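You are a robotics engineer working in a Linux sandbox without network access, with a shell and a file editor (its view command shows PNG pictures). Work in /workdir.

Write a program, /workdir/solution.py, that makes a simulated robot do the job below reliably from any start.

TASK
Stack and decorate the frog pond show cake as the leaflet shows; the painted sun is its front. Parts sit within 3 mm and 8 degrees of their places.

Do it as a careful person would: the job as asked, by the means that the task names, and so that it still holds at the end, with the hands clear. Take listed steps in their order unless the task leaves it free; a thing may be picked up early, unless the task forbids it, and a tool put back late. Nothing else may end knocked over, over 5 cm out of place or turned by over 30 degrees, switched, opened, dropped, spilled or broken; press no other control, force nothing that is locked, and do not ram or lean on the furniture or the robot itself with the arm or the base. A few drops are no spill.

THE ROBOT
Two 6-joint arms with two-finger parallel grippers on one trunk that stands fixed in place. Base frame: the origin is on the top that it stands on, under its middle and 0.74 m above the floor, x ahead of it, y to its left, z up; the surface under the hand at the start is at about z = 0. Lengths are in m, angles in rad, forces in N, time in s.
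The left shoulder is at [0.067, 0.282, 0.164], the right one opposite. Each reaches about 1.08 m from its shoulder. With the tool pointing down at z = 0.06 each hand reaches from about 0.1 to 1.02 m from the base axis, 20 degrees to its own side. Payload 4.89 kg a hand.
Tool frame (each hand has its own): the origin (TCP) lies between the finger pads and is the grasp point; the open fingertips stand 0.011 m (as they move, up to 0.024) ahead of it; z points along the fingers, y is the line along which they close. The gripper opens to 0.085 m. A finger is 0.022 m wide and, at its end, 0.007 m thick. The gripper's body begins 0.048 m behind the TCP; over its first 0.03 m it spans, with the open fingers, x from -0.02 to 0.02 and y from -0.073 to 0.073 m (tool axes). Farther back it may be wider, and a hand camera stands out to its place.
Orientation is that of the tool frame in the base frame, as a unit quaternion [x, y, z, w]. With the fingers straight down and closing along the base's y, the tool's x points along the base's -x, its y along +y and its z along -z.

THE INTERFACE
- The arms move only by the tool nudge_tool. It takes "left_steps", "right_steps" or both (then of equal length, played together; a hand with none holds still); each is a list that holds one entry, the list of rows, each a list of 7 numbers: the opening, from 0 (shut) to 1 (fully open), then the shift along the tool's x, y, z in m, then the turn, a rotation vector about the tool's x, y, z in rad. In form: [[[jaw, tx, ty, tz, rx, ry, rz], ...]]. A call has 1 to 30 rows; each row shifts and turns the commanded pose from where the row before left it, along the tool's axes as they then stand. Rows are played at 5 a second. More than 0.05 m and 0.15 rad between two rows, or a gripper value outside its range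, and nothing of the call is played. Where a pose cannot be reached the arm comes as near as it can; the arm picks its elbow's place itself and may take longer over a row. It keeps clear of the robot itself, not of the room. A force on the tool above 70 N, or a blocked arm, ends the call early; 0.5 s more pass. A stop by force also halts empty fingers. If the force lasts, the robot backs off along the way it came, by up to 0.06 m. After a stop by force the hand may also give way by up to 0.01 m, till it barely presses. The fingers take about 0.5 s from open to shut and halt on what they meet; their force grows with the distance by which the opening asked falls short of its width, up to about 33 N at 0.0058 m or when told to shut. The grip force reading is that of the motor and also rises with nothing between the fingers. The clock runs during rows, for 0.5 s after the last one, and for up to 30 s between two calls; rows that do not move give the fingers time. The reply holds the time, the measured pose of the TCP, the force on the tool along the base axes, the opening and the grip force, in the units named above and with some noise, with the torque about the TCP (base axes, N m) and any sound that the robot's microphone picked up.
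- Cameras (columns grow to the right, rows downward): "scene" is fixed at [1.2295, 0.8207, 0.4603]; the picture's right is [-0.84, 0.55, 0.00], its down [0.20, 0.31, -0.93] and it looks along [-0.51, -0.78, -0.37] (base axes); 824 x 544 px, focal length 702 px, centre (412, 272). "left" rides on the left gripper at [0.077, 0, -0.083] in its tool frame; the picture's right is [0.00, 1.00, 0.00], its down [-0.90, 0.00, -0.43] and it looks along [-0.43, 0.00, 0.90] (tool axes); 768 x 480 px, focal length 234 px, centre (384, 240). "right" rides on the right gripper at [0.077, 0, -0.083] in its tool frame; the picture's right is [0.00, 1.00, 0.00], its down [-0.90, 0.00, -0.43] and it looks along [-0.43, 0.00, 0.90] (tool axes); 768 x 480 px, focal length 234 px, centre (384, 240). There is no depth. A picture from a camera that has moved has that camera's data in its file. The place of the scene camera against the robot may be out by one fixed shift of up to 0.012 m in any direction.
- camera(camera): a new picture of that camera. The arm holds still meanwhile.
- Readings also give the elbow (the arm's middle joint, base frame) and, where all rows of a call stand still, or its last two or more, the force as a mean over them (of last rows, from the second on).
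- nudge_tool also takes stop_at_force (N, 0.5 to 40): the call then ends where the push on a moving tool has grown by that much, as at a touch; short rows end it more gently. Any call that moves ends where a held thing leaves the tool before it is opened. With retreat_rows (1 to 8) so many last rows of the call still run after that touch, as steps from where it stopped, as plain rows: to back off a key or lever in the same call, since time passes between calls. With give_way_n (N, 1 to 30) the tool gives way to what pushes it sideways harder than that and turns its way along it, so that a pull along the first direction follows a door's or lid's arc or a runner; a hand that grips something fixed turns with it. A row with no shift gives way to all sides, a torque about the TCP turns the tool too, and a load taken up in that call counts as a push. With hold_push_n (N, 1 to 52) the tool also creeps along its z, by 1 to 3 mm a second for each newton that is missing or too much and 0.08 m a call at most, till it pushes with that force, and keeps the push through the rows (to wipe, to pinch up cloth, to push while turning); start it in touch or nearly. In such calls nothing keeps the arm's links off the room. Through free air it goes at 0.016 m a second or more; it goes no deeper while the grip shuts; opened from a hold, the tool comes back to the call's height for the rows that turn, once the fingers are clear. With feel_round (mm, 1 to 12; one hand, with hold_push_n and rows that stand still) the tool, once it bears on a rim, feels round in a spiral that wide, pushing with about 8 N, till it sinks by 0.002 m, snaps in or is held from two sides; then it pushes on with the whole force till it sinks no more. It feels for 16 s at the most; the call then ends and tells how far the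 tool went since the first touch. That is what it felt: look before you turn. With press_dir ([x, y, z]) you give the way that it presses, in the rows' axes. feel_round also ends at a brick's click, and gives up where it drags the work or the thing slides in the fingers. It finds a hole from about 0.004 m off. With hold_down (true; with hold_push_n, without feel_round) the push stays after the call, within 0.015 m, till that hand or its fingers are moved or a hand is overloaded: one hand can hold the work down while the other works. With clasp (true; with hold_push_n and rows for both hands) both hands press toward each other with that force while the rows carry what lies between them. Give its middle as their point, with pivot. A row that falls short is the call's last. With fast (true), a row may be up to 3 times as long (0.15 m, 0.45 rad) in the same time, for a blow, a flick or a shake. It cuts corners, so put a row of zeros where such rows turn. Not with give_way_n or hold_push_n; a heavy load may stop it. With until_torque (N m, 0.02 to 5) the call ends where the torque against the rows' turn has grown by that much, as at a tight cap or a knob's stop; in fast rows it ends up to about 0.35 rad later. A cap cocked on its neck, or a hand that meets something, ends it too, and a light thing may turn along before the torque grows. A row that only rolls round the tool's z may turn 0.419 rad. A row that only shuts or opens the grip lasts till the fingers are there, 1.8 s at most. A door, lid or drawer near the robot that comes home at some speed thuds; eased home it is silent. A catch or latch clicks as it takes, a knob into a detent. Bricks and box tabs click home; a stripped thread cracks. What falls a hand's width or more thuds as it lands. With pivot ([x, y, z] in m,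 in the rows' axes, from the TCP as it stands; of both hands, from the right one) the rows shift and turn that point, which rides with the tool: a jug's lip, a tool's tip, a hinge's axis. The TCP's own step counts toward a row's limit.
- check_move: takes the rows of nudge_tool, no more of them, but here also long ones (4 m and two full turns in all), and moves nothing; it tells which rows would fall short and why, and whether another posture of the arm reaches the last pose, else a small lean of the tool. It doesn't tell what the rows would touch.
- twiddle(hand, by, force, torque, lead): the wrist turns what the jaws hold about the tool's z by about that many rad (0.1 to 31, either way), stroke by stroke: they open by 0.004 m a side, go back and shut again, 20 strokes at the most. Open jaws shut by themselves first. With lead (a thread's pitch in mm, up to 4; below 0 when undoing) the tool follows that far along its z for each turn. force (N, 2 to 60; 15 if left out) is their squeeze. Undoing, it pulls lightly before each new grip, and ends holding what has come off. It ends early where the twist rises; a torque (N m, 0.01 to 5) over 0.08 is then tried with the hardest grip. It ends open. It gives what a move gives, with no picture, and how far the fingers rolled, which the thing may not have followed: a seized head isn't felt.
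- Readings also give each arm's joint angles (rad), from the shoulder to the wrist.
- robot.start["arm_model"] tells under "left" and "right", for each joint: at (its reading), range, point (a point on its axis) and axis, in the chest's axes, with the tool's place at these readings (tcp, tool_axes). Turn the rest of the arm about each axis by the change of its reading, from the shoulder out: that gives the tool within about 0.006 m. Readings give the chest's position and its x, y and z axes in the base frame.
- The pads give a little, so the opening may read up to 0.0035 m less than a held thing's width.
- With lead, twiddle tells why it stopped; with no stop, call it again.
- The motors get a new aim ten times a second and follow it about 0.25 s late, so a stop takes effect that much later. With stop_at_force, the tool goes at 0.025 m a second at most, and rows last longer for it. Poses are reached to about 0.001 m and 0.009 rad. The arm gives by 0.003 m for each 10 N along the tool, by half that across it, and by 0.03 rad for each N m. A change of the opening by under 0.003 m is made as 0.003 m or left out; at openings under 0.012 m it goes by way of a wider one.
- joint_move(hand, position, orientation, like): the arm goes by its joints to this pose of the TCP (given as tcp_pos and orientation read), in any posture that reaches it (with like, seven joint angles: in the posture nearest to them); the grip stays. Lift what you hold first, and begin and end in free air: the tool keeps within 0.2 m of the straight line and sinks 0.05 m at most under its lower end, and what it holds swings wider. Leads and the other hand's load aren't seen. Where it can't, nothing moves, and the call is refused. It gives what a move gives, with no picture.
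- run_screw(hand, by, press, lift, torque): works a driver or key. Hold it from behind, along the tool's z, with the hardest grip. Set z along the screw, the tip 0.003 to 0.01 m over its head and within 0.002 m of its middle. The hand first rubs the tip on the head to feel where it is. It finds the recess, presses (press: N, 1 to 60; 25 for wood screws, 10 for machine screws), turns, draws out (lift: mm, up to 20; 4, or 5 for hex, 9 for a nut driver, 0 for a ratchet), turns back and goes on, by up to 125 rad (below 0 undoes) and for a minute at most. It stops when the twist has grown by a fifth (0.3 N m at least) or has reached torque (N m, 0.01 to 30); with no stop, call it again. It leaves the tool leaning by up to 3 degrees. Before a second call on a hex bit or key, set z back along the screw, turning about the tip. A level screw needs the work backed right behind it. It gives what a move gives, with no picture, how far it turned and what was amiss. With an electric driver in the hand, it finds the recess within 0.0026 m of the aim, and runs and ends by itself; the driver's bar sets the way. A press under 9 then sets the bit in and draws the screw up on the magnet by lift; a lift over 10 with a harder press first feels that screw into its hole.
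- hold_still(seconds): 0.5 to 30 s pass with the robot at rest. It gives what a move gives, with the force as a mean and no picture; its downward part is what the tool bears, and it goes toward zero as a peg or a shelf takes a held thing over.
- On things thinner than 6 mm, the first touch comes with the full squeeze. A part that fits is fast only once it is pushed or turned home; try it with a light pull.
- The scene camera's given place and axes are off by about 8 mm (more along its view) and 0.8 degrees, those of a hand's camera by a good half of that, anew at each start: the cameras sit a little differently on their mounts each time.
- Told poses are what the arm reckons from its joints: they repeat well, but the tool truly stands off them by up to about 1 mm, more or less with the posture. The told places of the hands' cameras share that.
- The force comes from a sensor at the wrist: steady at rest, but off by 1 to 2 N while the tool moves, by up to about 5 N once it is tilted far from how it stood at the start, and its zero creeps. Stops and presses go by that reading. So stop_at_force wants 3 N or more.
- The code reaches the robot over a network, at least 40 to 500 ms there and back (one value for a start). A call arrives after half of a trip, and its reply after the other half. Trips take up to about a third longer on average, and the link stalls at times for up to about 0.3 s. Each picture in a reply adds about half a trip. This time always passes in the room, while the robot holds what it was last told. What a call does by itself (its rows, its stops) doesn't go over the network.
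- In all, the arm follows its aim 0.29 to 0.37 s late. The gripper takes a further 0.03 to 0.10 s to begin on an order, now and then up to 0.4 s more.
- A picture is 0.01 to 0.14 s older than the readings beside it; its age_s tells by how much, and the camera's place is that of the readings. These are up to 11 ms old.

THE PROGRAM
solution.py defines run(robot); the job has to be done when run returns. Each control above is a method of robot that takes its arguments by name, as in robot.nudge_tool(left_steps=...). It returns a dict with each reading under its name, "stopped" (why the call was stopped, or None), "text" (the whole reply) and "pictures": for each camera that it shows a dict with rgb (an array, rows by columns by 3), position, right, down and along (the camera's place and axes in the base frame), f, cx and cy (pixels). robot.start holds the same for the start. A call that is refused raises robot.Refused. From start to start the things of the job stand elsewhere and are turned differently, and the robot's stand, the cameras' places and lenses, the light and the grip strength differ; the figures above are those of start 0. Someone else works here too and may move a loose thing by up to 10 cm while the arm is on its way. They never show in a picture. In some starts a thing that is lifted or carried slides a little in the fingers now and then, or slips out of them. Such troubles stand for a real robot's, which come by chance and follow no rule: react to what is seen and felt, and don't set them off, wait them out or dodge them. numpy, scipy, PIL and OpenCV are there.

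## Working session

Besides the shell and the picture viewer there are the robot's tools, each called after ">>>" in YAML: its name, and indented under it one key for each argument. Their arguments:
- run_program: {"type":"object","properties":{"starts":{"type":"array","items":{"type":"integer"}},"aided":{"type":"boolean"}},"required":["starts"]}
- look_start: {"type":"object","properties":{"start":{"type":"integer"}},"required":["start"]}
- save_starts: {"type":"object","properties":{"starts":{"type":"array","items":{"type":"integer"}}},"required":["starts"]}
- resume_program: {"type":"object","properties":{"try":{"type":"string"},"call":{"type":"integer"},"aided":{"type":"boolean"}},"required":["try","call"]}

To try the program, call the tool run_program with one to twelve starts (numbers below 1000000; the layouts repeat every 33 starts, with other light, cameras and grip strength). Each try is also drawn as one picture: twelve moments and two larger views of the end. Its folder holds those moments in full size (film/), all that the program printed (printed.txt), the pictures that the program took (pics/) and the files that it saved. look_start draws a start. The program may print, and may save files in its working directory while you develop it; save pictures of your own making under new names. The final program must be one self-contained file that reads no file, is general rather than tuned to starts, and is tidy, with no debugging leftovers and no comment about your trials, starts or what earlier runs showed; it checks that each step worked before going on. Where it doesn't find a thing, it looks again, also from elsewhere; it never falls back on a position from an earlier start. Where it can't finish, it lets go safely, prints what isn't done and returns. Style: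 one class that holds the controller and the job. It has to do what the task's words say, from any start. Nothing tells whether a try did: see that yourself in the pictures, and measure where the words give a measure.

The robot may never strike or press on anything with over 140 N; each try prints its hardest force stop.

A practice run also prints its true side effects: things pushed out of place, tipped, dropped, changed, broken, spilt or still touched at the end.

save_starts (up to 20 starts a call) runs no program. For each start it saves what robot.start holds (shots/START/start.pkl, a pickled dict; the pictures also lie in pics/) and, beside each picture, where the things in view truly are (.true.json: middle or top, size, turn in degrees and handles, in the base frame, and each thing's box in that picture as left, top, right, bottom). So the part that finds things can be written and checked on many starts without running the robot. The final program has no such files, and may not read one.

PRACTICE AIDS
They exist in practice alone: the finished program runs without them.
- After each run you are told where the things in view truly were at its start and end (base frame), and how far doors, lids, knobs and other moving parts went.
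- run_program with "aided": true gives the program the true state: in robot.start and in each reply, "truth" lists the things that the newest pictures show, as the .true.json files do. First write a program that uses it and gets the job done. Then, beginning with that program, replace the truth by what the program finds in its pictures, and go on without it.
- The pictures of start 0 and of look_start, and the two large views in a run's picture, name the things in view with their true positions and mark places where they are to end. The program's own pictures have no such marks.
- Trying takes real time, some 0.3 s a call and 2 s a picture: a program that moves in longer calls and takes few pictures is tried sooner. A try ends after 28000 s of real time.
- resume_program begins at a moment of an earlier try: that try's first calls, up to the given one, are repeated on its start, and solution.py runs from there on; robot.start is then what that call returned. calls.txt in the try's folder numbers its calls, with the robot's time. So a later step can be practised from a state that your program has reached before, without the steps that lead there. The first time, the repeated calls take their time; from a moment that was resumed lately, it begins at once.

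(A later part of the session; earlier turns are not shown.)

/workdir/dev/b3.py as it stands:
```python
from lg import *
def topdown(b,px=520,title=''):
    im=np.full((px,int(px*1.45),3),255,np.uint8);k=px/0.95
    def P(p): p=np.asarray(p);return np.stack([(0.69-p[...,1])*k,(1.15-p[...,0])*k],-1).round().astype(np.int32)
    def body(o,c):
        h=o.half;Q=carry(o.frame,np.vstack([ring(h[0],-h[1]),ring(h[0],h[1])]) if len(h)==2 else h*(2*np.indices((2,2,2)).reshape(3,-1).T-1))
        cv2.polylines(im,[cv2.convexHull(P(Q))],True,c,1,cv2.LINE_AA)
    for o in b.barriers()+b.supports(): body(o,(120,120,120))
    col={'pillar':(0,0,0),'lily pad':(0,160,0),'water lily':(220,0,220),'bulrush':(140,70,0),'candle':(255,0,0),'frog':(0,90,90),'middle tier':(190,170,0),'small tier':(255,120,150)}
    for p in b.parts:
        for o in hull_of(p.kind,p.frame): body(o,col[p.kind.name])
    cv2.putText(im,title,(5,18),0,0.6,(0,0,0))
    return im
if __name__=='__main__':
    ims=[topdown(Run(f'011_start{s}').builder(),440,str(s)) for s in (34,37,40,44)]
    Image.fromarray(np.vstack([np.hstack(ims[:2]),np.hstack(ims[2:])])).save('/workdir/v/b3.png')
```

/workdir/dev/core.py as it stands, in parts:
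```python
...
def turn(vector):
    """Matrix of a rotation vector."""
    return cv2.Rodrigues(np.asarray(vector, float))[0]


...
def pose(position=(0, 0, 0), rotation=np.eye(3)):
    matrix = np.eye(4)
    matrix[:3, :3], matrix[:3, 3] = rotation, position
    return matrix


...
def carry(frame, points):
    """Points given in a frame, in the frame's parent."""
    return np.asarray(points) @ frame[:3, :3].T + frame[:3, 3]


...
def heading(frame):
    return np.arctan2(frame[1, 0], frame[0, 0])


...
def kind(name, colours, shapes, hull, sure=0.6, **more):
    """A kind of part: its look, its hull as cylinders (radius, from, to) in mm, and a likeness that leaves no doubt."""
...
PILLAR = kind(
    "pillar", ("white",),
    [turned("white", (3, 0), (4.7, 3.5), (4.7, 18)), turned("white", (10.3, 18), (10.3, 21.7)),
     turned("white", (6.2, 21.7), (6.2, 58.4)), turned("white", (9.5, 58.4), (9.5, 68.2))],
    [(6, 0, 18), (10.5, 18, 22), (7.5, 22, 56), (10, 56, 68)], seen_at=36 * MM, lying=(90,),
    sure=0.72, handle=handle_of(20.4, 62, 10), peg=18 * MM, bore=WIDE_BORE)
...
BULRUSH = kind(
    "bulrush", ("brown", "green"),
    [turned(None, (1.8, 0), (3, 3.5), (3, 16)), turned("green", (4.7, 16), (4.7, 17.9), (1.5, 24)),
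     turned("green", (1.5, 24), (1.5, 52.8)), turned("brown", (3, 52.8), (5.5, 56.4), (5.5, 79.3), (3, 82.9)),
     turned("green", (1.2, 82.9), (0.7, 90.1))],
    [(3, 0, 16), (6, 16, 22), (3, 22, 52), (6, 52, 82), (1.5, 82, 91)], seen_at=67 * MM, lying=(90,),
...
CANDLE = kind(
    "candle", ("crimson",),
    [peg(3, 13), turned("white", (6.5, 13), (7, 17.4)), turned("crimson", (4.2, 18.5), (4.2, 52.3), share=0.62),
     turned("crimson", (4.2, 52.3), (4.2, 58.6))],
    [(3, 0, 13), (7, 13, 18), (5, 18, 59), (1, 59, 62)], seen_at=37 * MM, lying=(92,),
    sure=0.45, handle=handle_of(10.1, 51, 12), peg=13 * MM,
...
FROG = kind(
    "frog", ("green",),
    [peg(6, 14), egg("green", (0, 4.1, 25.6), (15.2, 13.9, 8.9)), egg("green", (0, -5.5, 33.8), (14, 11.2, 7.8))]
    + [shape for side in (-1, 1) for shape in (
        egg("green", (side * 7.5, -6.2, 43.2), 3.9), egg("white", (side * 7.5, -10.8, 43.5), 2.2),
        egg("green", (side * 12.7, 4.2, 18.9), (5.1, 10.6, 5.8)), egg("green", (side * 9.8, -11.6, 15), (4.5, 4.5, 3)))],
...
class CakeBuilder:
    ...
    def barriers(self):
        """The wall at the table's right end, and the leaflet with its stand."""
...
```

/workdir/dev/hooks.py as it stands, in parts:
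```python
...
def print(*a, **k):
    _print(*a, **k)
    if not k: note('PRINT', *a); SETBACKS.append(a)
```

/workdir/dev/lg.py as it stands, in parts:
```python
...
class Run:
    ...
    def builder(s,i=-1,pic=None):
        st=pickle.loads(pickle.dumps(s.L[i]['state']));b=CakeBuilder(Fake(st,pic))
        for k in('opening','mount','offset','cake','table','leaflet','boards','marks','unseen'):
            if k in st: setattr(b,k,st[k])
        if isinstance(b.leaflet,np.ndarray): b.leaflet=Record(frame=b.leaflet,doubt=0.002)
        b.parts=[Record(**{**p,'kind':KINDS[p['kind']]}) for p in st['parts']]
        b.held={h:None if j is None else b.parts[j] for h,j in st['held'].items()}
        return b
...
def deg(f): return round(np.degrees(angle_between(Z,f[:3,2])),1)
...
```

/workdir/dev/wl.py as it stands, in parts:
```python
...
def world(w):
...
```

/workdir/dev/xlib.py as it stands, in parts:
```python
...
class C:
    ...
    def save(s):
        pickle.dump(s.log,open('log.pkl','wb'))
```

>>> run_program:
  starts: [17,19,20,21,22,23,24,25,26,29,30,32]

```text
start 17: the program ran to its end; ended at 92 s after 38 calls; force stops 0; side effects: none; picture: runs/013_start17/film.png
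truly, at the start (base frame, m): show cake base middle [0.839, 0.051, 0.041], turned 2.0 degrees; middle cake tier middle [0.675, -0.358, 0.047], turned -86.0 degrees; small cake tier middle [0.942, -0.317, 0.023], turned 96.0 degrees; cake candle middle [0.804, -0.175, 0.043], turned 100.0 degrees; cake candle middle [0.795, -0.121, 0.043], turned 100.0 degrees; cake candle middle [0.751, -0.184, 0.043], turned 100.0 degrees; cake candle middle [0.742, -0.131, 0.043], turned 100.0 degrees; cake pillar middle [0.879, -0.403, 0.034], turned -38.0 degrees; cake pillar middle [0.571, -0.266, 0.034], turned -119.0 degrees; cake pillar middle [0.95, -0.155, 0.034], turned -141.0 degrees; cake pillar middle [0.778, -0.329, 0.034], turned -51.0 degrees; sugar lily pad middle [0.632, 0.422, 0.014], turned -45.0 degrees; sugar lily pad middle [0.818, 0.474, 0.014], turned -47.0 degrees; sugar lily pad middle [0.974, 0.274, 0.014], turned 98.0 degrees; sugar water lily middle [0.589, 0.283, 0.018], turned -77.0 degrees; sugar water lily middle [0.962, 0.211, 0.018], turned 41.0 degrees
truly, at the end (base frame, m): show cake base middle [0.839, 0.051, 0.041], turned 2.0 degrees; middle cake tier middle [0.675, -0.358, 0.047], turned -86.0 degrees; small cake tier middle [0.942, -0.317, 0.023], turned 96.0 degrees; cake candle middle [0.804, -0.175, 0.043], turned 100.0 degrees; cake candle middle [0.795, -0.121, 0.043], turned 100.0 degrees; cake candle middle [0.751, -0.184, 0.043], turned 100.0 degrees; cake candle middle [0.742, -0.131, 0.043], turned 100.0 degrees; cake pillar middle [0.879, -0.403, 0.034], turned -38.0 degrees; cake pillar middle [0.571, -0.266, 0.034], turned -119.0 degrees; cake pillar middle [0.95, -0.155, 0.034], turned -141.0 degrees; cake pillar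 middle [0.778, -0.329, 0.034], turned -51.0 degrees; sugar lily pad middle [0.632, 0.422, 0.014], turned -45.0 degrees; sugar lily pad middle [0.818, 0.474, 0.014], turned -47.0 degrees; sugar lily pad middle [0.974, 0.274, 0.014], turned 98.0 degrees; sugar water lily middle [0.589, 0.283, 0.018], turned -77.0 degrees; sugar water lily middle [0.962, 0.211, 0.018], turned 41.0 degrees

start 19: the program ran to its end; ended at 100 s after 38 calls; force stops 0; side effects: none; picture: runs/013_start19/film.png
truly, at the start (base frame, m): show cake base middle [0.786, 0.035, 0.041], turned 89.0 degrees; middle cake tier middle [0.68, -0.286, 0.047], turned -94.0 degrees; small cake tier middle [0.915, -0.266, 0.023], turned 143.0 degrees; cake candle middle [0.855, -0.183, 0.043], turned 89.0 degrees; cake candle middle [0.856, -0.129, 0.043], turned 89.0 degrees; cake candle middle [0.801, -0.182, 0.043], turned 89.0 degrees; cake candle middle [0.802, -0.128, 0.043], turned 89.0 degrees; cake pillar middle [0.962, -0.174, 0.034], turned 49.0 degrees; cake pillar middle [0.62, 0.172, 0.034], turned -35.0 degrees; cake pillar middle [0.583, -0.217, 0.034], turned -10.0 degrees; cake pillar middle [0.638, -0.152, 0.034], turned 133.0 degrees; sugar lily pad middle [0.976, 0.054, 0.014], turned -157.0 degrees; sugar lily pad middle [0.633, 0.284, 0.014], turned -90.0 degrees; sugar lily pad middle [0.597, 0.38, 0.014], turned -131.0 degrees; sugar water lily middle [0.962, 0.314, 0.018], turned 40.0 degrees; sugar water lily middle [0.972, 0.467, 0.018], turned 101.0 degrees
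truly, at the end (base frame, m): show cake base middle [0.786, 0.035, 0.041], turned 89.0 degrees; middle cake tier middle [0.68, -0.286, 0.047], turned -94.0 degrees; small cake tier middle [0.915, -0.266, 0.023], turned 143.0 degrees; cake candle middle [0.855, -0.183, 0.043], turned 89.0 degrees; cake candle middle [0.856, -0.129, 0.043], turned 89.0 degrees; cake candle middle [0.801, -0.182, 0.043], turned 89.0 degrees; cake candle middle [0.802, -0.128, 0.043], turned 89.0 degrees; cake pillar middle [0.962, -0.174, 0.034], turned 49.0 degrees; cake pillar middle [0.62, 0.172, 0.034], turned -35.0 degrees; cake pillar middle [0.583, -0.217, 0.034], turned -10.0 degrees; cake pillar middle [0.638, -0.152, 0.034], turned 133.0 degrees; sugar lily pad middle [0.976, 0.054, 0.014], turned -157.0 degrees; sugar lily pad middle [0.633, 0.284, 0.014], turned -90.0 degrees; sugar lily pad middle [0.597, 0.38, 0.014], turned -131.0 degrees; sugar water lily middle [0.962, 0.314, 0.018], turned 40.0 degrees; sugar water lily middle [0.972, 0.467, 0.018], turned 101.0 degrees

start 20: the program ran to its end; ended at 91 s after 38 calls; force stops 0; side effects: none; picture: runs/013_start20/film.png
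truly, at the start (base frame, m): show cake base middle [0.787, -0.018, 0.041], turned 87.0 degrees; middle cake tier middle [0.73, -0.395, 0.047], turned -7.0 degrees; small cake tier middle [0.956, -0.219, 0.023], turned -13.0 degrees; cake candle middle [0.876, -0.237, 0.043], turned 90.0 degrees; cake candle middle [0.876, -0.183, 0.043], turned 90.0 degrees; cake candle middle [0.822, -0.237, 0.043], turned 90.0 degrees; cake candle middle [0.822, -0.183, 0.043], turned 90.0 degrees; cake pillar middle [0.626, -0.184, 0.034], turned 140.0 degrees; cake pillar middle [0.944, -0.281, 0.034], turned -90.0 degrees; cake pillar middle [0.598, -0.268, 0.034], turned 120.0 degrees; cake pillar middle [0.629, 0.06, 0.034], turned 175.0 degrees; sugar lily pad middle [0.628, 0.272, 0.014], turned -168.0 degrees; sugar lily pad middle [0.921, 0.14, 0.014], turned 88.0 degrees; sugar lily pad middle [0.825, 0.45, 0.014], turned 92.0 degrees; sugar water lily middle [0.766, 0.158, 0.009], turned -159.0 degrees; sugar water lily middle [0.657, 0.401, 0.018], turned 97.0 degrees
truly, at the end (base frame, m): show cake base middle [0.787, -0.018, 0.041], turned 87.0 degrees; middle cake tier middle [0.73, -0.395, 0.047], turned -7.0 degrees; small cake tier middle [0.956, -0.219, 0.023], turned -13.0 degrees; cake candle middle [0.876, -0.237, 0.043], turned 90.0 degrees; cake candle middle [0.876, -0.183, 0.043], turned 90.0 degrees; cake candle middle [0.822, -0.237, 0.043], turned 90.0 degrees; cake candle middle [0.822, -0.183, 0.043], turned 90.0 degrees; cake pillar middle [0.626, -0.184, 0.034], turned 140.0 degrees; cake pillar middle [0.944, -0.281, 0.034], turned -90.0 degrees; cake pillar middle [0.598, -0.268, 0.034], turned 120.0 degrees; cake pillar middle [0.629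, 0.06, 0.034], turned 175.0 degrees; sugar lily pad middle [0.628, 0.272, 0.014], turned -168.0 degrees; sugar lily pad middle [0.921, 0.14, 0.014], turned 88.0 degrees; sugar lily pad middle [0.825, 0.45, 0.014], turned 92.0 degrees; sugar water lily middle [0.766, 0.158, 0.009], turned -159.0 degrees; sugar water lily middle [0.657, 0.401, 0.018], turned 97.0 degrees

start 21: the program ran to its end; ended at 107 s after 40 calls; force stops 0; side effects: none; picture: runs/013_start21/film.png
truly, at the start (base frame, m): show cake base middle [0.785, 0.055, 0.041], turned 90.0 degrees; middle cake tier middle [0.66, -0.362, 0.047], turned 22.0 degrees; small cake tier middle [0.868, -0.314, 0.023], turned 103.0 degrees; cake candle middle [0.884, -0.198, 0.043], turned 95.0 degrees; cake candle middle [0.879, -0.144, 0.043], turned 95.0 degrees; cake candle middle [0.83, -0.203, 0.043], turned 95.0 degrees; cake candle middle [0.825, -0.149, 0.043], turned 95.0 degrees; cake pillar middle [0.958, -0.199, 0.034], turned 90.0 degrees; cake pillar middle [0.69, -0.097, 0.034], turned -127.0 degrees; cake pillar middle [0.667, -0.214, 0.034], turned 18.0 degrees; cake pillar middle [0.892, -0.406, 0.034], turned 32.0 degrees; sugar lily pad middle [0.75, 0.492, 0.014], turned 148.0 degrees; sugar lily pad middle [0.963, 0.053, 0.014], turned -31.0 degrees; sugar lily pad middle [0.807, 0.451, 0.014], turned 12.0 degrees; sugar water lily middle [0.887, 0.456, 0.018], turned -171.0 degrees; sugar water lily middle [0.655, 0.225, 0.018], turned -72.0 degrees
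truly, at the end (base frame, m): show cake base middle [0.785, 0.055, 0.041], turned 90.0 degrees; middle cake tier middle [0.66, -0.362, 0.047], turned 22.0 degrees; small cake tier middle [0.868, -0.314, 0.023], turned 103.0 degrees; cake candle middle [0.884, -0.198, 0.043], turned 95.0 degrees; cake candle middle [0.879, -0.144, 0.043], turned 95.0 degrees; cake candle middle [0.83, -0.203, 0.043], turned 95.0 degrees; cake candle middle [0.825, -0.149, 0.043], turned 95.0 degrees; cake pillar middle [0.958, -0.199, 0.034], turned 90.0 degrees; cake pillar middle [0.69, -0.097, 0.034], turned -127.0 degrees; cake pillar middle [0.667, -0.214, 0.034], turned 18.0 degrees; cake pillar middle [0.892, -0.406, 0.034], turned 32.0 degrees; sugar lily pad middle [0.75, 0.492, 0.014], turned 148.0 degrees; sugar lily pad middle [0.963, 0.053, 0.014], turned -31.0 degrees; sugar lily pad middle [0.807, 0.451, 0.014], turned 12.0 degrees; sugar water lily middle [0.887, 0.456, 0.018], turned -171.0 degrees; sugar water lily middle [0.655, 0.225, 0.018], turned -72.0 degrees

start 22: the program ran to its end; ended at 109 s after 42 calls; force stops 0; side effects: none; picture: runs/013_start22/film.png
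truly, at the start (base frame, m): show cake base middle [0.74, 0.065, 0.041], turned 88.0 degrees; middle cake tier middle [0.656, -0.328, 0.047], turned 93.0 degrees; small cake tier middle [0.925, -0.108, 0.023], turned -108.0 degrees; cake candle middle [0.839, -0.162, 0.043], turned 91.0 degrees; cake candle middle [0.838, -0.108, 0.043], turned 91.0 degrees; cake candle middle [0.785, -0.163, 0.043], turned 91.0 degrees; cake candle middle [0.784, -0.109, 0.043], turned 91.0 degrees; cake pillar middle [0.78, -0.253, 0.034], turned 6.0 degrees; cake pillar middle [0.585, -0.011, 0.034], turned -123.0 degrees; cake pillar middle [0.596, -0.089, 0.034], turned 147.0 degrees; cake pillar middle [0.811, -0.312, 0.034], turned 29.0 degrees; sugar lily pad middle [0.912, 0.047, 0.014], turned -49.0 degrees; sugar lily pad middle [0.579, 0.199, 0.014], turned 143.0 degrees; sugar lily pad middle [0.806, 0.436, 0.014], turned -76.0 degrees; sugar water lily middle [0.688, 0.496, 0.018], turned 99.0 degrees; sugar water lily middle [0.579, 0.337, 0.018], turned -78.0 degrees
truly, at the end (base frame, m): show cake base middle [0.74, 0.065, 0.041], turned 88.0 degrees; middle cake tier middle [0.656, -0.328, 0.047], turned 93.0 degrees; small cake tier middle [0.925, -0.108, 0.023], turned -108.0 degrees; cake candle middle [0.839, -0.162, 0.043], turned 91.0 degrees; cake candle middle [0.838, -0.108, 0.043], turned 91.0 degrees; cake candle middle [0.785, -0.163, 0.043], turned 91.0 degrees; cake candle middle [0.784, -0.109, 0.043], turned 91.0 degrees; cake pillar middle [0.78, -0.253, 0.034], turned 6.0 degrees; cake pillar middle [0.585, -0.011, 0.034], turned -123.0 degrees; cake pillar middle [0.596, -0.089, 0.034], turned 147.0 degrees; cake pillar middle [0.811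, -0.312, 0.034], turned 29.0 degrees; sugar lily pad middle [0.912, 0.047, 0.014], turned -49.0 degrees; sugar lily pad middle [0.579, 0.199, 0.014], turned 143.0 degrees; sugar lily pad middle [0.806, 0.436, 0.014], turned -76.0 degrees; sugar water lily middle [0.688, 0.496, 0.018], turned 99.0 degrees; sugar water lily middle [0.579, 0.337, 0.018], turned -78.0 degrees

start 23: the program ran to its end; ended at 136 s after 46 calls; force stops 0; side effects: none; picture: runs/013_start23/film.png
truly, at the start (base frame, m): show cake base middle [0.744, 0.059, 0.041], turned 90.0 degrees; middle cake tier middle [0.759, -0.346, 0.047], turned 126.0 degrees; small cake tier middle [0.892, -0.319, 0.023], turned -24.0 degrees; cake candle middle [0.893, -0.203, 0.043], turned 89.0 degrees; cake candle middle [0.894, -0.149, 0.043], turned 89.0 degrees; cake candle middle [0.839, -0.202, 0.043], turned 89.0 degrees; cake candle middle [0.84, -0.148, 0.043], turned 89.0 degrees; cake pillar middle [0.588, -0.293, 0.034], turned 127.0 degrees; cake pillar middle [0.931, -0.028, 0.034], turned -101.0 degrees; cake pillar middle [0.984, -0.103, 0.034], turned 46.0 degrees; cake pillar middle [0.639, -0.111, 0.034], turned -10.0 degrees; sugar lily pad middle [0.917, 0.096, 0.014], turned -70.0 degrees; sugar lily pad middle [0.617, 0.233, 0.014], turned 64.0 degrees; sugar lily pad middle [0.647, 0.344, 0.014], turned -45.0 degrees; sugar water lily middle [0.985, 0.33, 0.018], turned 21.0 degrees; sugar water lily middle [0.913, 0.158, 0.018], turned -23.0 degrees
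truly, at the end (base frame, m): show cake base middle [0.744, 0.059, 0.041], turned 90.0 degrees; middle cake tier middle [0.759, -0.346, 0.047], turned 126.0 degrees; small cake tier middle [0.892, -0.319, 0.023], turned -24.0 degrees; cake candle middle [0.893, -0.203, 0.043], turned 89.0 degrees; cake candle middle [0.894, -0.149, 0.043], turned 89.0 degrees; cake candle middle [0.839, -0.202, 0.043], turned 89.0 degrees; cake candle middle [0.84, -0.148, 0.043], turned 89.0 degrees; cake pillar middle [0.588, -0.293, 0.034], turned 127.0 degrees; cake pillar middle [0.931, -0.028, 0.034], turned -101.0 degrees; cake pillar middle [0.984, -0.103, 0.034], turned 46.0 degrees; cake pillar middle [0.639, -0.111, 0.034], turned -10.0 degrees; sugar lily pad middle [0.917, 0.096, 0.014], turned -70.0 degrees; sugar lily pad middle [0.617, 0.233, 0.014], turned 64.0 degrees; sugar lily pad middle [0.647, 0.344, 0.014], turned -45.0 degrees; sugar water lily middle [0.985, 0.33, 0.018], turned 21.0 degrees; sugar water lily middle [0.913, 0.158, 0.018], turned -23.0 degrees

start 24: the program ran to its end; ended at 67 s after 33 calls; force stops 0; side effects: none; picture: runs/013_start24/film.png
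truly, at the start (base frame, m): show cake base middle [0.616, 0.06, 0.041], turned 165.0 degrees; middle cake tier middle [0.448, -0.418, 0.047], turned -65.0 degrees; small cake tier middle [0.776, -0.203, 0.023], turned -65.0 degrees; cake candle middle [0.678, -0.224, 0.043], turned 79.0 degrees; cake candle middle [0.689, -0.171, 0.043], turned 79.0 degrees; cake candle middle [0.625, -0.213, 0.043], turned 79.0 degrees; cake candle middle [0.636, -0.16, 0.043], turned 79.0 degrees; cake pillar middle [0.636, -0.406, 0.034], turned -94.0 degrees; cake pillar middle [0.53, -0.315, 0.034], turned 110.0 degrees; cake pillar middle [0.777, -0.334, 0.034], turned 5.0 degrees; cake pillar middle [0.449, -0.216, 0.034], turned 151.0 degrees; sugar lily pad middle [0.382, 0.353, 0.014], turned -27.0 degrees; sugar lily pad middle [0.756, 0.405, 0.014], turned 33.0 degrees; sugar lily pad middle [0.773, 0.322, 0.014], turned -151.0 degrees; sugar water lily middle [0.618, 0.49, 0.018], turned 95.0 degrees; sugar water lily middle [0.437, 0.185, 0.018], turned 79.0 degrees
truly, at the end (base frame, m): show cake base middle [0.616, 0.06, 0.041], turned 165.0 degrees; middle cake tier middle [0.448, -0.418, 0.047], turned -65.0 degrees; small cake tier middle [0.776, -0.203, 0.023], turned -65.0 degrees; cake candle middle [0.678, -0.224, 0.043], turned 79.0 degrees; cake candle middle [0.689, -0.171, 0.043], turned 79.0 degrees; cake candle middle [0.625, -0.213, 0.043], turned 79.0 degrees; cake candle middle [0.636, -0.16, 0.043], turned 79.0 degrees; cake pillar middle [0.636, -0.406, 0.034], turned -94.0 degrees; cake pillar middle [0.53, -0.315, 0.034], turned 110.0 degrees; cake pillar middle [0.777, -0.334, 0.034], turned 5.0 degrees; cake pillar middle [0.449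, -0.216, 0.034], turned 151.0 degrees; sugar lily pad middle [0.382, 0.353, 0.014], turned -27.0 degrees; sugar lily pad middle [0.756, 0.405, 0.014], turned 33.0 degrees; sugar lily pad middle [0.773, 0.322, 0.014], turned -151.0 degrees; sugar water lily middle [0.618, 0.49, 0.018], turned 95.0 degrees; sugar water lily middle [0.437, 0.185, 0.018], turned 79.0 degrees

start 25: the program ran to its end; ended at 102 s after 38 calls; force stops 0; side effects: none; picture: runs/013_start25/film.png
truly, at the start (base frame, m): show cake base middle [0.648, 0.049, 0.041], turned -179.0 degrees; middle cake tier middle [0.714, -0.337, 0.047], turned -102.0 degrees; small cake tier middle [0.858, -0.302, 0.023], turned -67.0 degrees; cake candle middle [0.771, -0.195, 0.043], turned 88.0 degrees; cake candle middle [0.773, -0.141, 0.043], turned 88.0 degrees; cake candle middle [0.717, -0.193, 0.043], turned 88.0 degrees; cake candle middle [0.719, -0.139, 0.043], turned 88.0 degrees; cake pillar middle [0.846, 0.06, 0.034], turned -176.0 degrees; cake pillar middle [0.504, -0.265, 0.034], turned -132.0 degrees; cake pillar middle [0.841, -0.155, 0.034], turned 14.0 degrees; cake pillar middle [0.892, -0.2, 0.034], turned -77.0 degrees; sugar lily pad middle [0.488, 0.38, 0.014], turned 105.0 degrees; sugar lily pad middle [0.753, 0.21, 0.014], turned -26.0 degrees; sugar lily pad middle [0.78, 0.462, 0.014], turned 84.0 degrees; sugar water lily middle [0.808, 0.12, 0.018], turned -111.0 degrees; sugar water lily middle [0.541, 0.448, 0.018], turned 26.0 degrees
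truly, at the end (base frame, m): show cake base middle [0.648, 0.049, 0.041], turned -179.0 degrees; middle cake tier middle [0.714, -0.337, 0.047], turned -102.0 degrees; small cake tier middle [0.858, -0.302, 0.023], turned -67.0 degrees; cake candle middle [0.771, -0.195, 0.043], turned 88.0 degrees; cake candle middle [0.773, -0.141, 0.043], turned 88.0 degrees; cake candle middle [0.717, -0.193, 0.043], turned 88.0 degrees; cake candle middle [0.719, -0.139, 0.043], turned 88.0 degrees; cake pillar middle [0.846, 0.06, 0.034], turned -176.0 degrees; cake pillar middle [0.504, -0.265, 0.034], turned -132.0 degrees; cake pillar middle [0.841, -0.155, 0.034], turned 14.0 degrees; cake pillar middle [0.892, -0.2, 0.034], turned -77.0 degrees; sugar lily pad middle [0.488, 0.38, 0.014], turned 105.0 degrees; sugar lily pad middle [0.753, 0.21, 0.014], turned -26.0 degrees; sugar lily pad middle [0.78, 0.462, 0.014], turned 84.0 degrees; sugar water lily middle [0.808, 0.12, 0.018], turned -111.0 degrees; sugar water lily middle [0.541, 0.448, 0.018], turned 26.0 degrees

start 26: the program ran to its end; ended at 61 s after 33 calls; force stops 0; side effects: none; picture: runs/013_start26/film.png
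truly, at the start (base frame, m): show cake base middle [0.631, 0.075, 0.041], turned -85.0 degrees; middle cake tier middle [0.458, -0.398, 0.047], turned -154.0 degrees; small cake tier middle [0.701, -0.279, 0.023], turned 143.0 degrees; cake candle middle [0.676, -0.187, 0.043], turned 90.0 degrees; cake candle middle [0.676, -0.133, 0.043], turned 90.0 degrees; cake candle middle [0.622, -0.187, 0.043], turned 90.0 degrees; cake candle middle [0.622, -0.133, 0.043], turned 90.0 degrees; cake pillar middle [0.446, -0.169, 0.034], turned 63.0 degrees; cake pillar middle [0.718, -0.348, 0.034], turned -167.0 degrees; cake pillar middle [0.469, -0.068, 0.034], turned 172.0 degrees; cake pillar middle [0.785, -0.118, 0.034], turned 159.0 degrees; sugar lily pad middle [0.767, 0.251, 0.014], turned -11.0 degrees; sugar lily pad middle [0.427, 0.272, 0.014], turned -158.0 degrees; sugar lily pad middle [0.632, 0.506, 0.014], turned 108.0 degrees; sugar water lily middle [0.769, 0.306, 0.018], turned 167.0 degrees; sugar water lily middle [0.382, 0.403, 0.018], turned 171.0 degrees
truly, at the end (base frame, m): show cake base middle [0.631, 0.075, 0.041], turned -85.0 degrees; middle cake tier middle [0.458, -0.398, 0.047], turned -154.0 degrees; small cake tier middle [0.701, -0.279, 0.023], turned 143.0 degrees; cake candle middle [0.676, -0.187, 0.043], turned 90.0 degrees; cake candle middle [0.676, -0.133, 0.043], turned 90.0 degrees; cake candle middle [0.622, -0.187, 0.043], turned 90.0 degrees; cake candle middle [0.622, -0.133, 0.043], turned 90.0 degrees; cake pillar middle [0.446, -0.169, 0.034], turned 63.0 degrees; cake pillar middle [0.718, -0.348, 0.034], turned -167.0 degrees; cake pillar middle [0.469, -0.068, 0.034], turned 172.0 degrees; cake pillar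 middle [0.785, -0.118, 0.034], turned 159.0 degrees; sugar lily pad middle [0.767, 0.251, 0.014], turned -11.0 degrees; sugar lily pad middle [0.427, 0.272, 0.014], turned -158.0 degrees; sugar lily pad middle [0.632, 0.506, 0.014], turned 108.0 degrees; sugar water lily middle [0.769, 0.306, 0.018], turned 167.0 degrees; sugar water lily middle [0.382, 0.403, 0.018], turned 171.0 degrees

start 29: the program ran to its end; ended at 116 s after 42 calls; force stops 0; side effects: none; picture: runs/013_start29/film.png
truly, at the start (base frame, m): show cake base middle [0.815, 0.029, 0.041], turned 179.0 degrees; middle cake tier middle [0.682, -0.307, 0.047], turned 160.0 degrees; small cake tier middle [0.976, -0.239, 0.023], turned 140.0 degrees; cake candle middle [0.876, -0.187, 0.043], turned 90.0 degrees; cake candle middle [0.876, -0.133, 0.043], turned 90.0 degrees; cake candle middle [0.822, -0.187, 0.043], turned 90.0 degrees; cake candle middle [0.822, -0.133, 0.043], turned 90.0 degrees; cake pillar middle [0.802, -0.287, 0.034], turned 139.0 degrees; cake pillar middle [0.626, -0.059, 0.034], turned 163.0 degrees; cake pillar middle [0.868, -0.406, 0.034], turned 173.0 degrees; cake pillar middle [0.905, -0.292, 0.034], turned 151.0 degrees; sugar lily pad middle [0.849, 0.199, 0.014], turned 12.0 degrees; sugar lily pad middle [0.949, 0.198, 0.014], turned 179.0 degrees; sugar lily pad middle [0.976, 0.092, 0.014], turned -111.0 degrees; sugar water lily middle [0.98, 0.307, 0.018], turned -113.0 degrees; sugar water lily middle [0.673, 0.194, 0.018], turned 114.0 degrees
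truly, at the end (base frame, m): show cake base middle [0.815, 0.029, 0.041], turned 179.0 degrees; middle cake tier middle [0.682, -0.307, 0.047], turned 160.0 degrees; small cake tier middle [0.976, -0.239, 0.023], turned 140.0 degrees; cake candle middle [0.876, -0.187, 0.043], turned 90.0 degrees; cake candle middle [0.876, -0.133, 0.043], turned 90.0 degrees; cake candle middle [0.822, -0.187, 0.043], turned 90.0 degrees; cake candle middle [0.822, -0.133, 0.043], turned 90.0 degrees; cake pillar middle [0.802, -0.287, 0.034], turned 139.0 degrees; cake pillar middle [0.626, -0.059, 0.034], turned 163.0 degrees; cake pillar middle [0.868, -0.406, 0.034], turned 173.0 degrees; cake pillar middle [0.905, -0.292, 0.034], turned 151.0 degrees; sugar lily pad middle [0.849, 0.199, 0.014], turned 12.0 degrees; sugar lily pad middle [0.949, 0.198, 0.014], turned 179.0 degrees; sugar lily pad middle [0.976, 0.092, 0.014], turned -111.0 degrees; sugar water lily middle [0.98, 0.307, 0.018], turned -113.0 degrees; sugar water lily middle [0.673, 0.194, 0.018], turned 114.0 degrees

start 30: the program ran to its end; ended at 113 s after 42 calls; force stops 0; side effects: none; picture: runs/013_start30/film.png
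truly, at the start (base frame, m): show cake base middle [0.735, 0.038, 0.041], turned 1.0 degrees; middle cake tier middle [0.693, -0.433, 0.047], turned 74.0 degrees; small cake tier middle [0.917, -0.097, 0.023], turned -78.0 degrees; cake candle middle [0.832, -0.203, 0.043], turned 98.0 degrees; cake candle middle [0.824, -0.15, 0.043], turned 98.0 degrees; cake candle middle [0.778, -0.211, 0.043], turned 98.0 degrees; cake candle middle [0.771, -0.157, 0.043], turned 98.0 degrees; cake pillar middle [0.834, -0.421, 0.034], turned -119.0 degrees; cake pillar middle [0.631, -0.306, 0.034], turned -36.0 degrees; cake pillar middle [0.932, -0.16, 0.034], turned -66.0 degrees; cake pillar middle [0.828, -0.323, 0.034], turned 58.0 degrees; sugar lily pad middle [0.891, 0.066, 0.014], turned -79.0 degrees; sugar lily pad middle [0.949, 0.071, 0.014], turned 171.0 degrees; sugar lily pad middle [0.91, 0.128, 0.014], turned -108.0 degrees; sugar water lily middle [0.849, 0.503, 0.018], turned -141.0 degrees; sugar water lily middle [0.63, 0.448, 0.018], turned 47.0 degrees
truly, at the end (base frame, m): show cake base middle [0.735, 0.038, 0.041], turned 1.0 degrees; middle cake tier middle [0.693, -0.433, 0.047], turned 74.0 degrees; small cake tier middle [0.917, -0.097, 0.023], turned -78.0 degrees; cake candle middle [0.832, -0.203, 0.043], turned 98.0 degrees; cake candle middle [0.824, -0.15, 0.043], turned 98.0 degrees; cake candle middle [0.778, -0.211, 0.043], turned 98.0 degrees; cake candle middle [0.771, -0.157, 0.043], turned 98.0 degrees; cake pillar middle [0.834, -0.421, 0.034], turned -119.0 degrees; cake pillar middle [0.631, -0.306, 0.034], turned -36.0 degrees; cake pillar middle [0.932, -0.16, 0.034], turned -66.0 degrees; cake pillar middle [0.828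, -0.323, 0.034], turned 58.0 degrees; sugar lily pad middle [0.891, 0.066, 0.014], turned -79.0 degrees; sugar lily pad middle [0.949, 0.071, 0.014], turned 171.0 degrees; sugar lily pad middle [0.91, 0.128, 0.014], turned -108.0 degrees; sugar water lily middle [0.849, 0.503, 0.018], turned -141.0 degrees; sugar water lily middle [0.63, 0.448, 0.018], turned 47.0 degrees

start 32: the program ran to its end; ended at 72 s after 33 calls; force stops 0; side effects: none; picture: runs/013_start32/film.png
truly, at the start (base frame, m): show cake base middle [0.587, 0.038, 0.041], turned 7.0 degrees; middle cake tier middle [0.55, -0.412, 0.047], turned 143.0 degrees; small cake tier middle [0.745, -0.375, 0.023], turned 133.0 degrees; cake candle middle [0.636, -0.233, 0.043], turned 75.0 degrees; cake candle middle [0.65, -0.181, 0.043], turned 75.0 degrees; cake candle middle [0.584, -0.22, 0.043], turned 75.0 degrees; cake candle middle [0.598, -0.167, 0.043], turned 75.0 degrees; cake pillar middle [0.775, -0.246, 0.034], turned 154.0 degrees; cake pillar middle [0.76, -0.01, 0.034], turned -173.0 degrees; cake pillar middle [0.637, -0.307, 0.034], turned -1.0 degrees; cake pillar middle [0.756, -0.139, 0.034], turned -116.0 degrees; sugar lily pad middle [0.569, 0.472, 0.014], turned -53.0 degrees; sugar lily pad middle [0.762, 0.079, 0.014], turned 54.0 degrees; sugar lily pad middle [0.782, 0.207, 0.014], turned 33.0 degrees; sugar water lily middle [0.699, 0.455, 0.018], turned 111.0 degrees; sugar water lily middle [0.41, 0.033, 0.018], turned 114.0 degrees
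truly, at the end (base frame, m): show cake base middle [0.587, 0.038, 0.041], turned 7.0 degrees; middle cake tier middle [0.55, -0.412, 0.047], turned 143.0 degrees; small cake tier middle [0.745, -0.375, 0.023], turned 133.0 degrees; cake candle middle [0.636, -0.233, 0.043], turned 75.0 degrees; cake candle middle [0.65, -0.181, 0.043], turned 75.0 degrees; cake candle middle [0.584, -0.22, 0.043], turned 75.0 degrees; cake candle middle [0.598, -0.167, 0.043], turned 75.0 degrees; cake pillar middle [0.775, -0.246, 0.034], turned 154.0 degrees; cake pillar middle [0.76, -0.01, 0.034], turned -173.0 degrees; cake pillar middle [0.637, -0.307, 0.034], turned -1.0 degrees; cake pillar middle [0.756, -0.139, 0.034], turned -116.0 degrees; sugar lily pad middle [0.569, 0.472, 0.014], turned -53.0 degrees; sugar lily pad middle [0.762, 0.079, 0.014], turned 54.0 degrees; sugar lily pad middle [0.782, 0.207, 0.014], turned 33.0 degrees; sugar water lily middle [0.699, 0.455, 0.018], turned 111.0 degrees; sugar water lily middle [0.41, 0.033, 0.018], turned 114.0 degrees
```

```bash
cd /workdir/dev; for s in 17 19 20 21 22 23 24 25 26 29 30 32; do echo "$s: $(grep -v FORGET ../runs/013_start$s/notes.txt | tail -3 | cut -c1-100 | tr '\n' '|')"; done; cat > mkw.py <<'E'
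from lg import *
from b3 import topdown
W={}
for d in sorted(glob.glob('/workdir/runs/01[0-9]_start*')):
    n=os.path.basename(d);s=int(n.split('start')[1])%33
    if n.startswith('012'): continue
    r=Run(n)
    for i,e in enumerate(r.L):
        st=e['state']
        if len(st['parts'])==20 and (e['hand'] is None or 'pick' in e['by']):
            st=pickle.loads(pickle.dumps(st));b=r.builder(i)
            for p,q in zip(st['parts'],b.parts):
                if deg(q.frame)<22 and not (q.kind is PILLAR and deg(q.frame)>5) and not(q.kind is FROG and deg(q.frame)>12):
                    c=carry(q.frame,Z*q.kind.seen_at);p['frame']=pose(c-Z*q.kind.seen_at,turn(Z*heading(q.frame)))
                    if q.kind is CANDLE: p['frame'][2,3]=0.012
                    elif q.kind is BULRUSH: p['frame'][2,3]=0.009
                    else: p['frame'][2,3]=0
            W[s]=st;break
for s,st in W.items(): pickle.dump(st,open(f'w{s}.pkl','wb'))
print(sorted(set(range(33))-set(W)))
E
python mkw.py; ls w*.pkl | tr '\n' ' '
```

```text
17: SEARCH 38 pic16 missing [] t 92|cpu 21 sim 91.8 calls 38 pics 18|
19: SEARCH 38 pic16 missing [] t 99|cpu 23 sim 99.3 calls 38 pics 18|
20: SEARCH 38 pic16 missing [] t 91|cpu 21 sim 90.8 calls 38 pics 18|
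21: SEARCH 40 pic17 missing [] t 107|cpu 27 sim 106.6 calls 40 pics 19|
22: SEARCH 42 pic18 missing [] t 109|cpu 28 sim 108.7 calls 42 pics 20|
23: SEARCH 46 pic20 missing [] t 136|cpu 45 sim 135.6 calls 46 pics 22|
24: SEARCH 33 pic14 missing [] t 67|cpu 19 sim 66.6 calls 33 pics 16|
25: SEARCH 38 pic16 missing [] t 101|cpu 27 sim 101.3 calls 38 pics 18|
26: SEARCH 33 pic14 missing [] t 61|cpu 21 sim 60.8 calls 33 pics 16|
29: SEARCH 42 pic18 missing [] t 115|cpu 30 sim 115.2 calls 42 pics 20|
30: SEARCH 42 pic18 missing [] t 113|cpu 32 sim 112.9 calls 42 pics 20|
32: SEARCH 33 pic14 missing [] t 71|cpu 22 sim 71.1 calls 33 pics 16|
[0, 14, 15, 18, 28, 31]
w1.pkl w10.pkl w11.pkl w12.pkl w13.pkl w16.pkl w17.pkl w18.pkl w19.pkl w2.pkl w20.pkl w21.pkl w22.pkl w23.pkl w24.pkl w25.pkl w26.pkl w27.pkl w29.pkl w3.pkl w30.pkl w32.pkl w4.pkl w5.pkl w6.pkl w7.pkl w8.pkl w9.pkl 
```

>>> run_program:
  starts: [28,31]

```text
start 28: the program ran to its end; ended at 97 s after 38 calls; force stops 0; side effects: none; picture: runs/014_start28/film.png
truly, at the start (base frame, m): show cake base middle [0.694, 0.049, 0.041], turned 86.0 degrees; middle cake tier middle [0.648, -0.369, 0.047], turned 29.0 degrees; small cake tier middle [0.918, -0.237, 0.023], turned 177.0 degrees; cake candle middle [0.737, -0.18, 0.043], turned 88.0 degrees; cake candle middle [0.739, -0.126, 0.043], turned 88.0 degrees; cake candle middle [0.683, -0.178, 0.043], turned 88.0 degrees; cake candle middle [0.685, -0.124, 0.043], turned 88.0 degrees; cake pillar middle [0.858, -0.266, 0.034], turned 155.0 degrees; cake pillar middle [0.811, -0.186, 0.034], turned 149.0 degrees; cake pillar middle [0.914, -0.153, 0.034], turned 87.0 degrees; cake pillar middle [0.806, -0.235, 0.034],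 turned 43.0 degrees; sugar lily pad middle [0.763, 0.492, 0.014], turned 104.0 degrees; sugar lily pad middle [0.904, 0.13, 0.014], turned -93.0 degrees; sugar lily pad middle [0.755, 0.207, 0.009], turned 2.0 degrees; sugar water lily middle [0.818, 0.164, 0.018], turned 153.0 degrees; sugar water lily middle [0.887, -0.014, 0.018], turned 104.0 degrees
truly, at the end (base frame, m): show cake base middle [0.694, 0.049, 0.041], turned 86.0 degrees; middle cake tier middle [0.648, -0.369, 0.047], turned 29.0 degrees; small cake tier middle [0.918, -0.237, 0.023], turned 177.0 degrees; cake candle middle [0.737, -0.18, 0.043], turned 88.0 degrees; cake candle middle [0.739, -0.126, 0.043], turned 88.0 degrees; cake candle middle [0.683, -0.178, 0.043], turned 88.0 degrees; cake candle middle [0.685, -0.124, 0.043], turned 88.0 degrees; cake pillar middle [0.858, -0.266, 0.034], turned 155.0 degrees; cake pillar middle [0.811, -0.186, 0.034], turned 149.0 degrees; cake pillar middle [0.914, -0.153, 0.034], turned 87.0 degrees; cake pillar middle [0.806, -0.235, 0.034], turned 43.0 degrees; sugar lily pad middle [0.763, 0.492, 0.014], turned 104.0 degrees; sugar lily pad middle [0.904, 0.13, 0.014], turned -93.0 degrees; sugar lily pad middle [0.755, 0.207, 0.009], turned 2.0 degrees; sugar water lily middle [0.818, 0.164, 0.018], turned 153.0 degrees; sugar water lily middle [0.887, -0.014, 0.018], turned 104.0 degrees

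start 31: the program ran to its end; ended at 98 s after 41 calls; force stops 0; side effects: none; picture: runs/014_start31/film.png
truly, at the start (base frame, m): show cake base middle [0.607, 0.063, 0.041], turned 83.0 degrees; middle cake tier middle [0.524, -0.348, 0.047], turned -168.0 degrees; small cake tier middle [0.766, -0.178, 0.023], turned 95.0 degrees; cake candle middle [0.662, -0.221, 0.043], turned 95.0 degrees; cake candle middle [0.657, -0.167, 0.043], turned 95.0 degrees; cake candle middle [0.608, -0.226, 0.043], turned 95.0 degrees; cake candle middle [0.604, -0.172, 0.043], turned 95.0 degrees; cake pillar middle [0.413, -0.156, 0.034], turned 106.0 degrees; cake pillar middle [0.415, -0.267, 0.034], turned -59.0 degrees; cake pillar middle [0.438, -0.078, 0.034], turned 81.0 degrees; cake pillar middle [0.543, -0.144, 0.04], turned -35.0 degrees; sugar lily pad middle [0.783, 0.027, 0.014], turned 29.0 degrees; sugar lily pad middle [0.366, 0.324, 0.014], turned -127.0 degrees; sugar lily pad middle [0.782, 0.135, 0.014], turned 25.0 degrees; sugar water lily middle [0.411, 0.197, 0.018], turned 96.0 degrees; sugar water lily middle [0.772, 0.232, 0.018], turned 43.0 degrees
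truly, at the end (base frame, m): show cake base middle [0.607, 0.063, 0.041], turned 83.0 degrees; middle cake tier middle [0.524, -0.348, 0.047], turned -168.0 degrees; small cake tier middle [0.766, -0.178, 0.023], turned 95.0 degrees; cake candle middle [0.662, -0.221, 0.043], turned 95.0 degrees; cake candle middle [0.657, -0.167, 0.043], turned 95.0 degrees; cake candle middle [0.608, -0.226, 0.043], turned 95.0 degrees; cake candle middle [0.604, -0.172, 0.043], turned 95.0 degrees; cake pillar middle [0.413, -0.156, 0.034], turned 106.0 degrees; cake pillar middle [0.415, -0.267, 0.034], turned -59.0 degrees; cake pillar middle [0.438, -0.078, 0.034], turned 81.0 degrees; cake pillar middle [0.543, -0.144, 0.04], turned -35.0 degrees; sugar lily pad middle [0.783, 0.027, 0.014], turned 29.0 degrees; sugar lily pad middle [0.366, 0.324, 0.014], turned -127.0 degrees; sugar lily pad middle [0.782, 0.135, 0.014], turned 25.0 degrees; sugar water lily middle [0.411, 0.197, 0.018], turned 96.0 degrees; sugar water lily middle [0.772, 0.232, 0.018], turned 43.0 degrees
```

```bash
cd /workdir/dev; python mkw.py; cat > b7.py <<'E'
from wl import *
from b3 import topdown
ims=[]
for w in (1,7,24,25,26,28,31,32,16):
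    b=world(w);ims.append(topdown(b,400,str(w)));s=b.barriers()[1]
    print(w,'top corners',carry(s.frame,[(0,y*s.half[1],s.half[2]) for y in(1,-1)]).round(3).tolist(),'doubt',round(b.leaflet.doubt,4))
Image.fromarray(np.vstack([np.hstack(ims[i:i+3]) for i in (0,3,6)])).save('/workdir/v/b3.png')
E
python b7.py
```

```text
[0, 14, 15, 18]
1 top corners [[0.178, 0.213, 0.265], [0.189, -0.213, 0.265]] doubt 0.0011
7 top corners [[0.188, 0.342, 0.265], [0.212, -0.084, 0.265]] doubt 0.0013
24 top corners [[0.187, 0.295, 0.265], [0.243, -0.127, 0.265]] doubt 0.0008
25 top corners [[0.348, 0.318, 0.265], [0.313, -0.11, 0.265]] doubt 0.0027
26 top corners [[0.2, 0.319, 0.265], [0.235, -0.107, 0.265]] doubt 0.0017
28 top corners [[0.367, 0.229, 0.265], [0.338, -0.199, 0.265]] doubt 0.0025
31 top corners [[0.219, 0.162, 0.265], [0.184, -0.264, 0.265]] doubt 0.0017
32 top corners [[0.198, 0.283, 0.265], [0.182, -0.145, 0.265]] doubt 0.0022Traceback (most recent call last):
  File "/workdir/dev/b7.py", line 5, in <module>
    b=world(w);ims.append(topdown(b,400,str(w)));s=b.barriers()[1]
                          ~~~~~~~^^^^^^^^^^^^^^
  File "/workdir/dev/b3.py", line 8, in topdown
    for o in b.barriers()+b.supports(): body(o,(120,120,120))
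             ~~~~~~~~~~^^
  File "/workdir/dev/core.py", line 1025, in barriers
    foot, width, height = self.leaflet.frame, LEAFLET_SIZE[0] / 2 + self.leaflet.doubt, LEAFLET_SIZE[1] / 2
                          ^^^^^^^^^^^^^^^^^^
AttributeError: 'numpy.ndarray' object has no attribute 'frame'. Did you mean: 'trace'?
```

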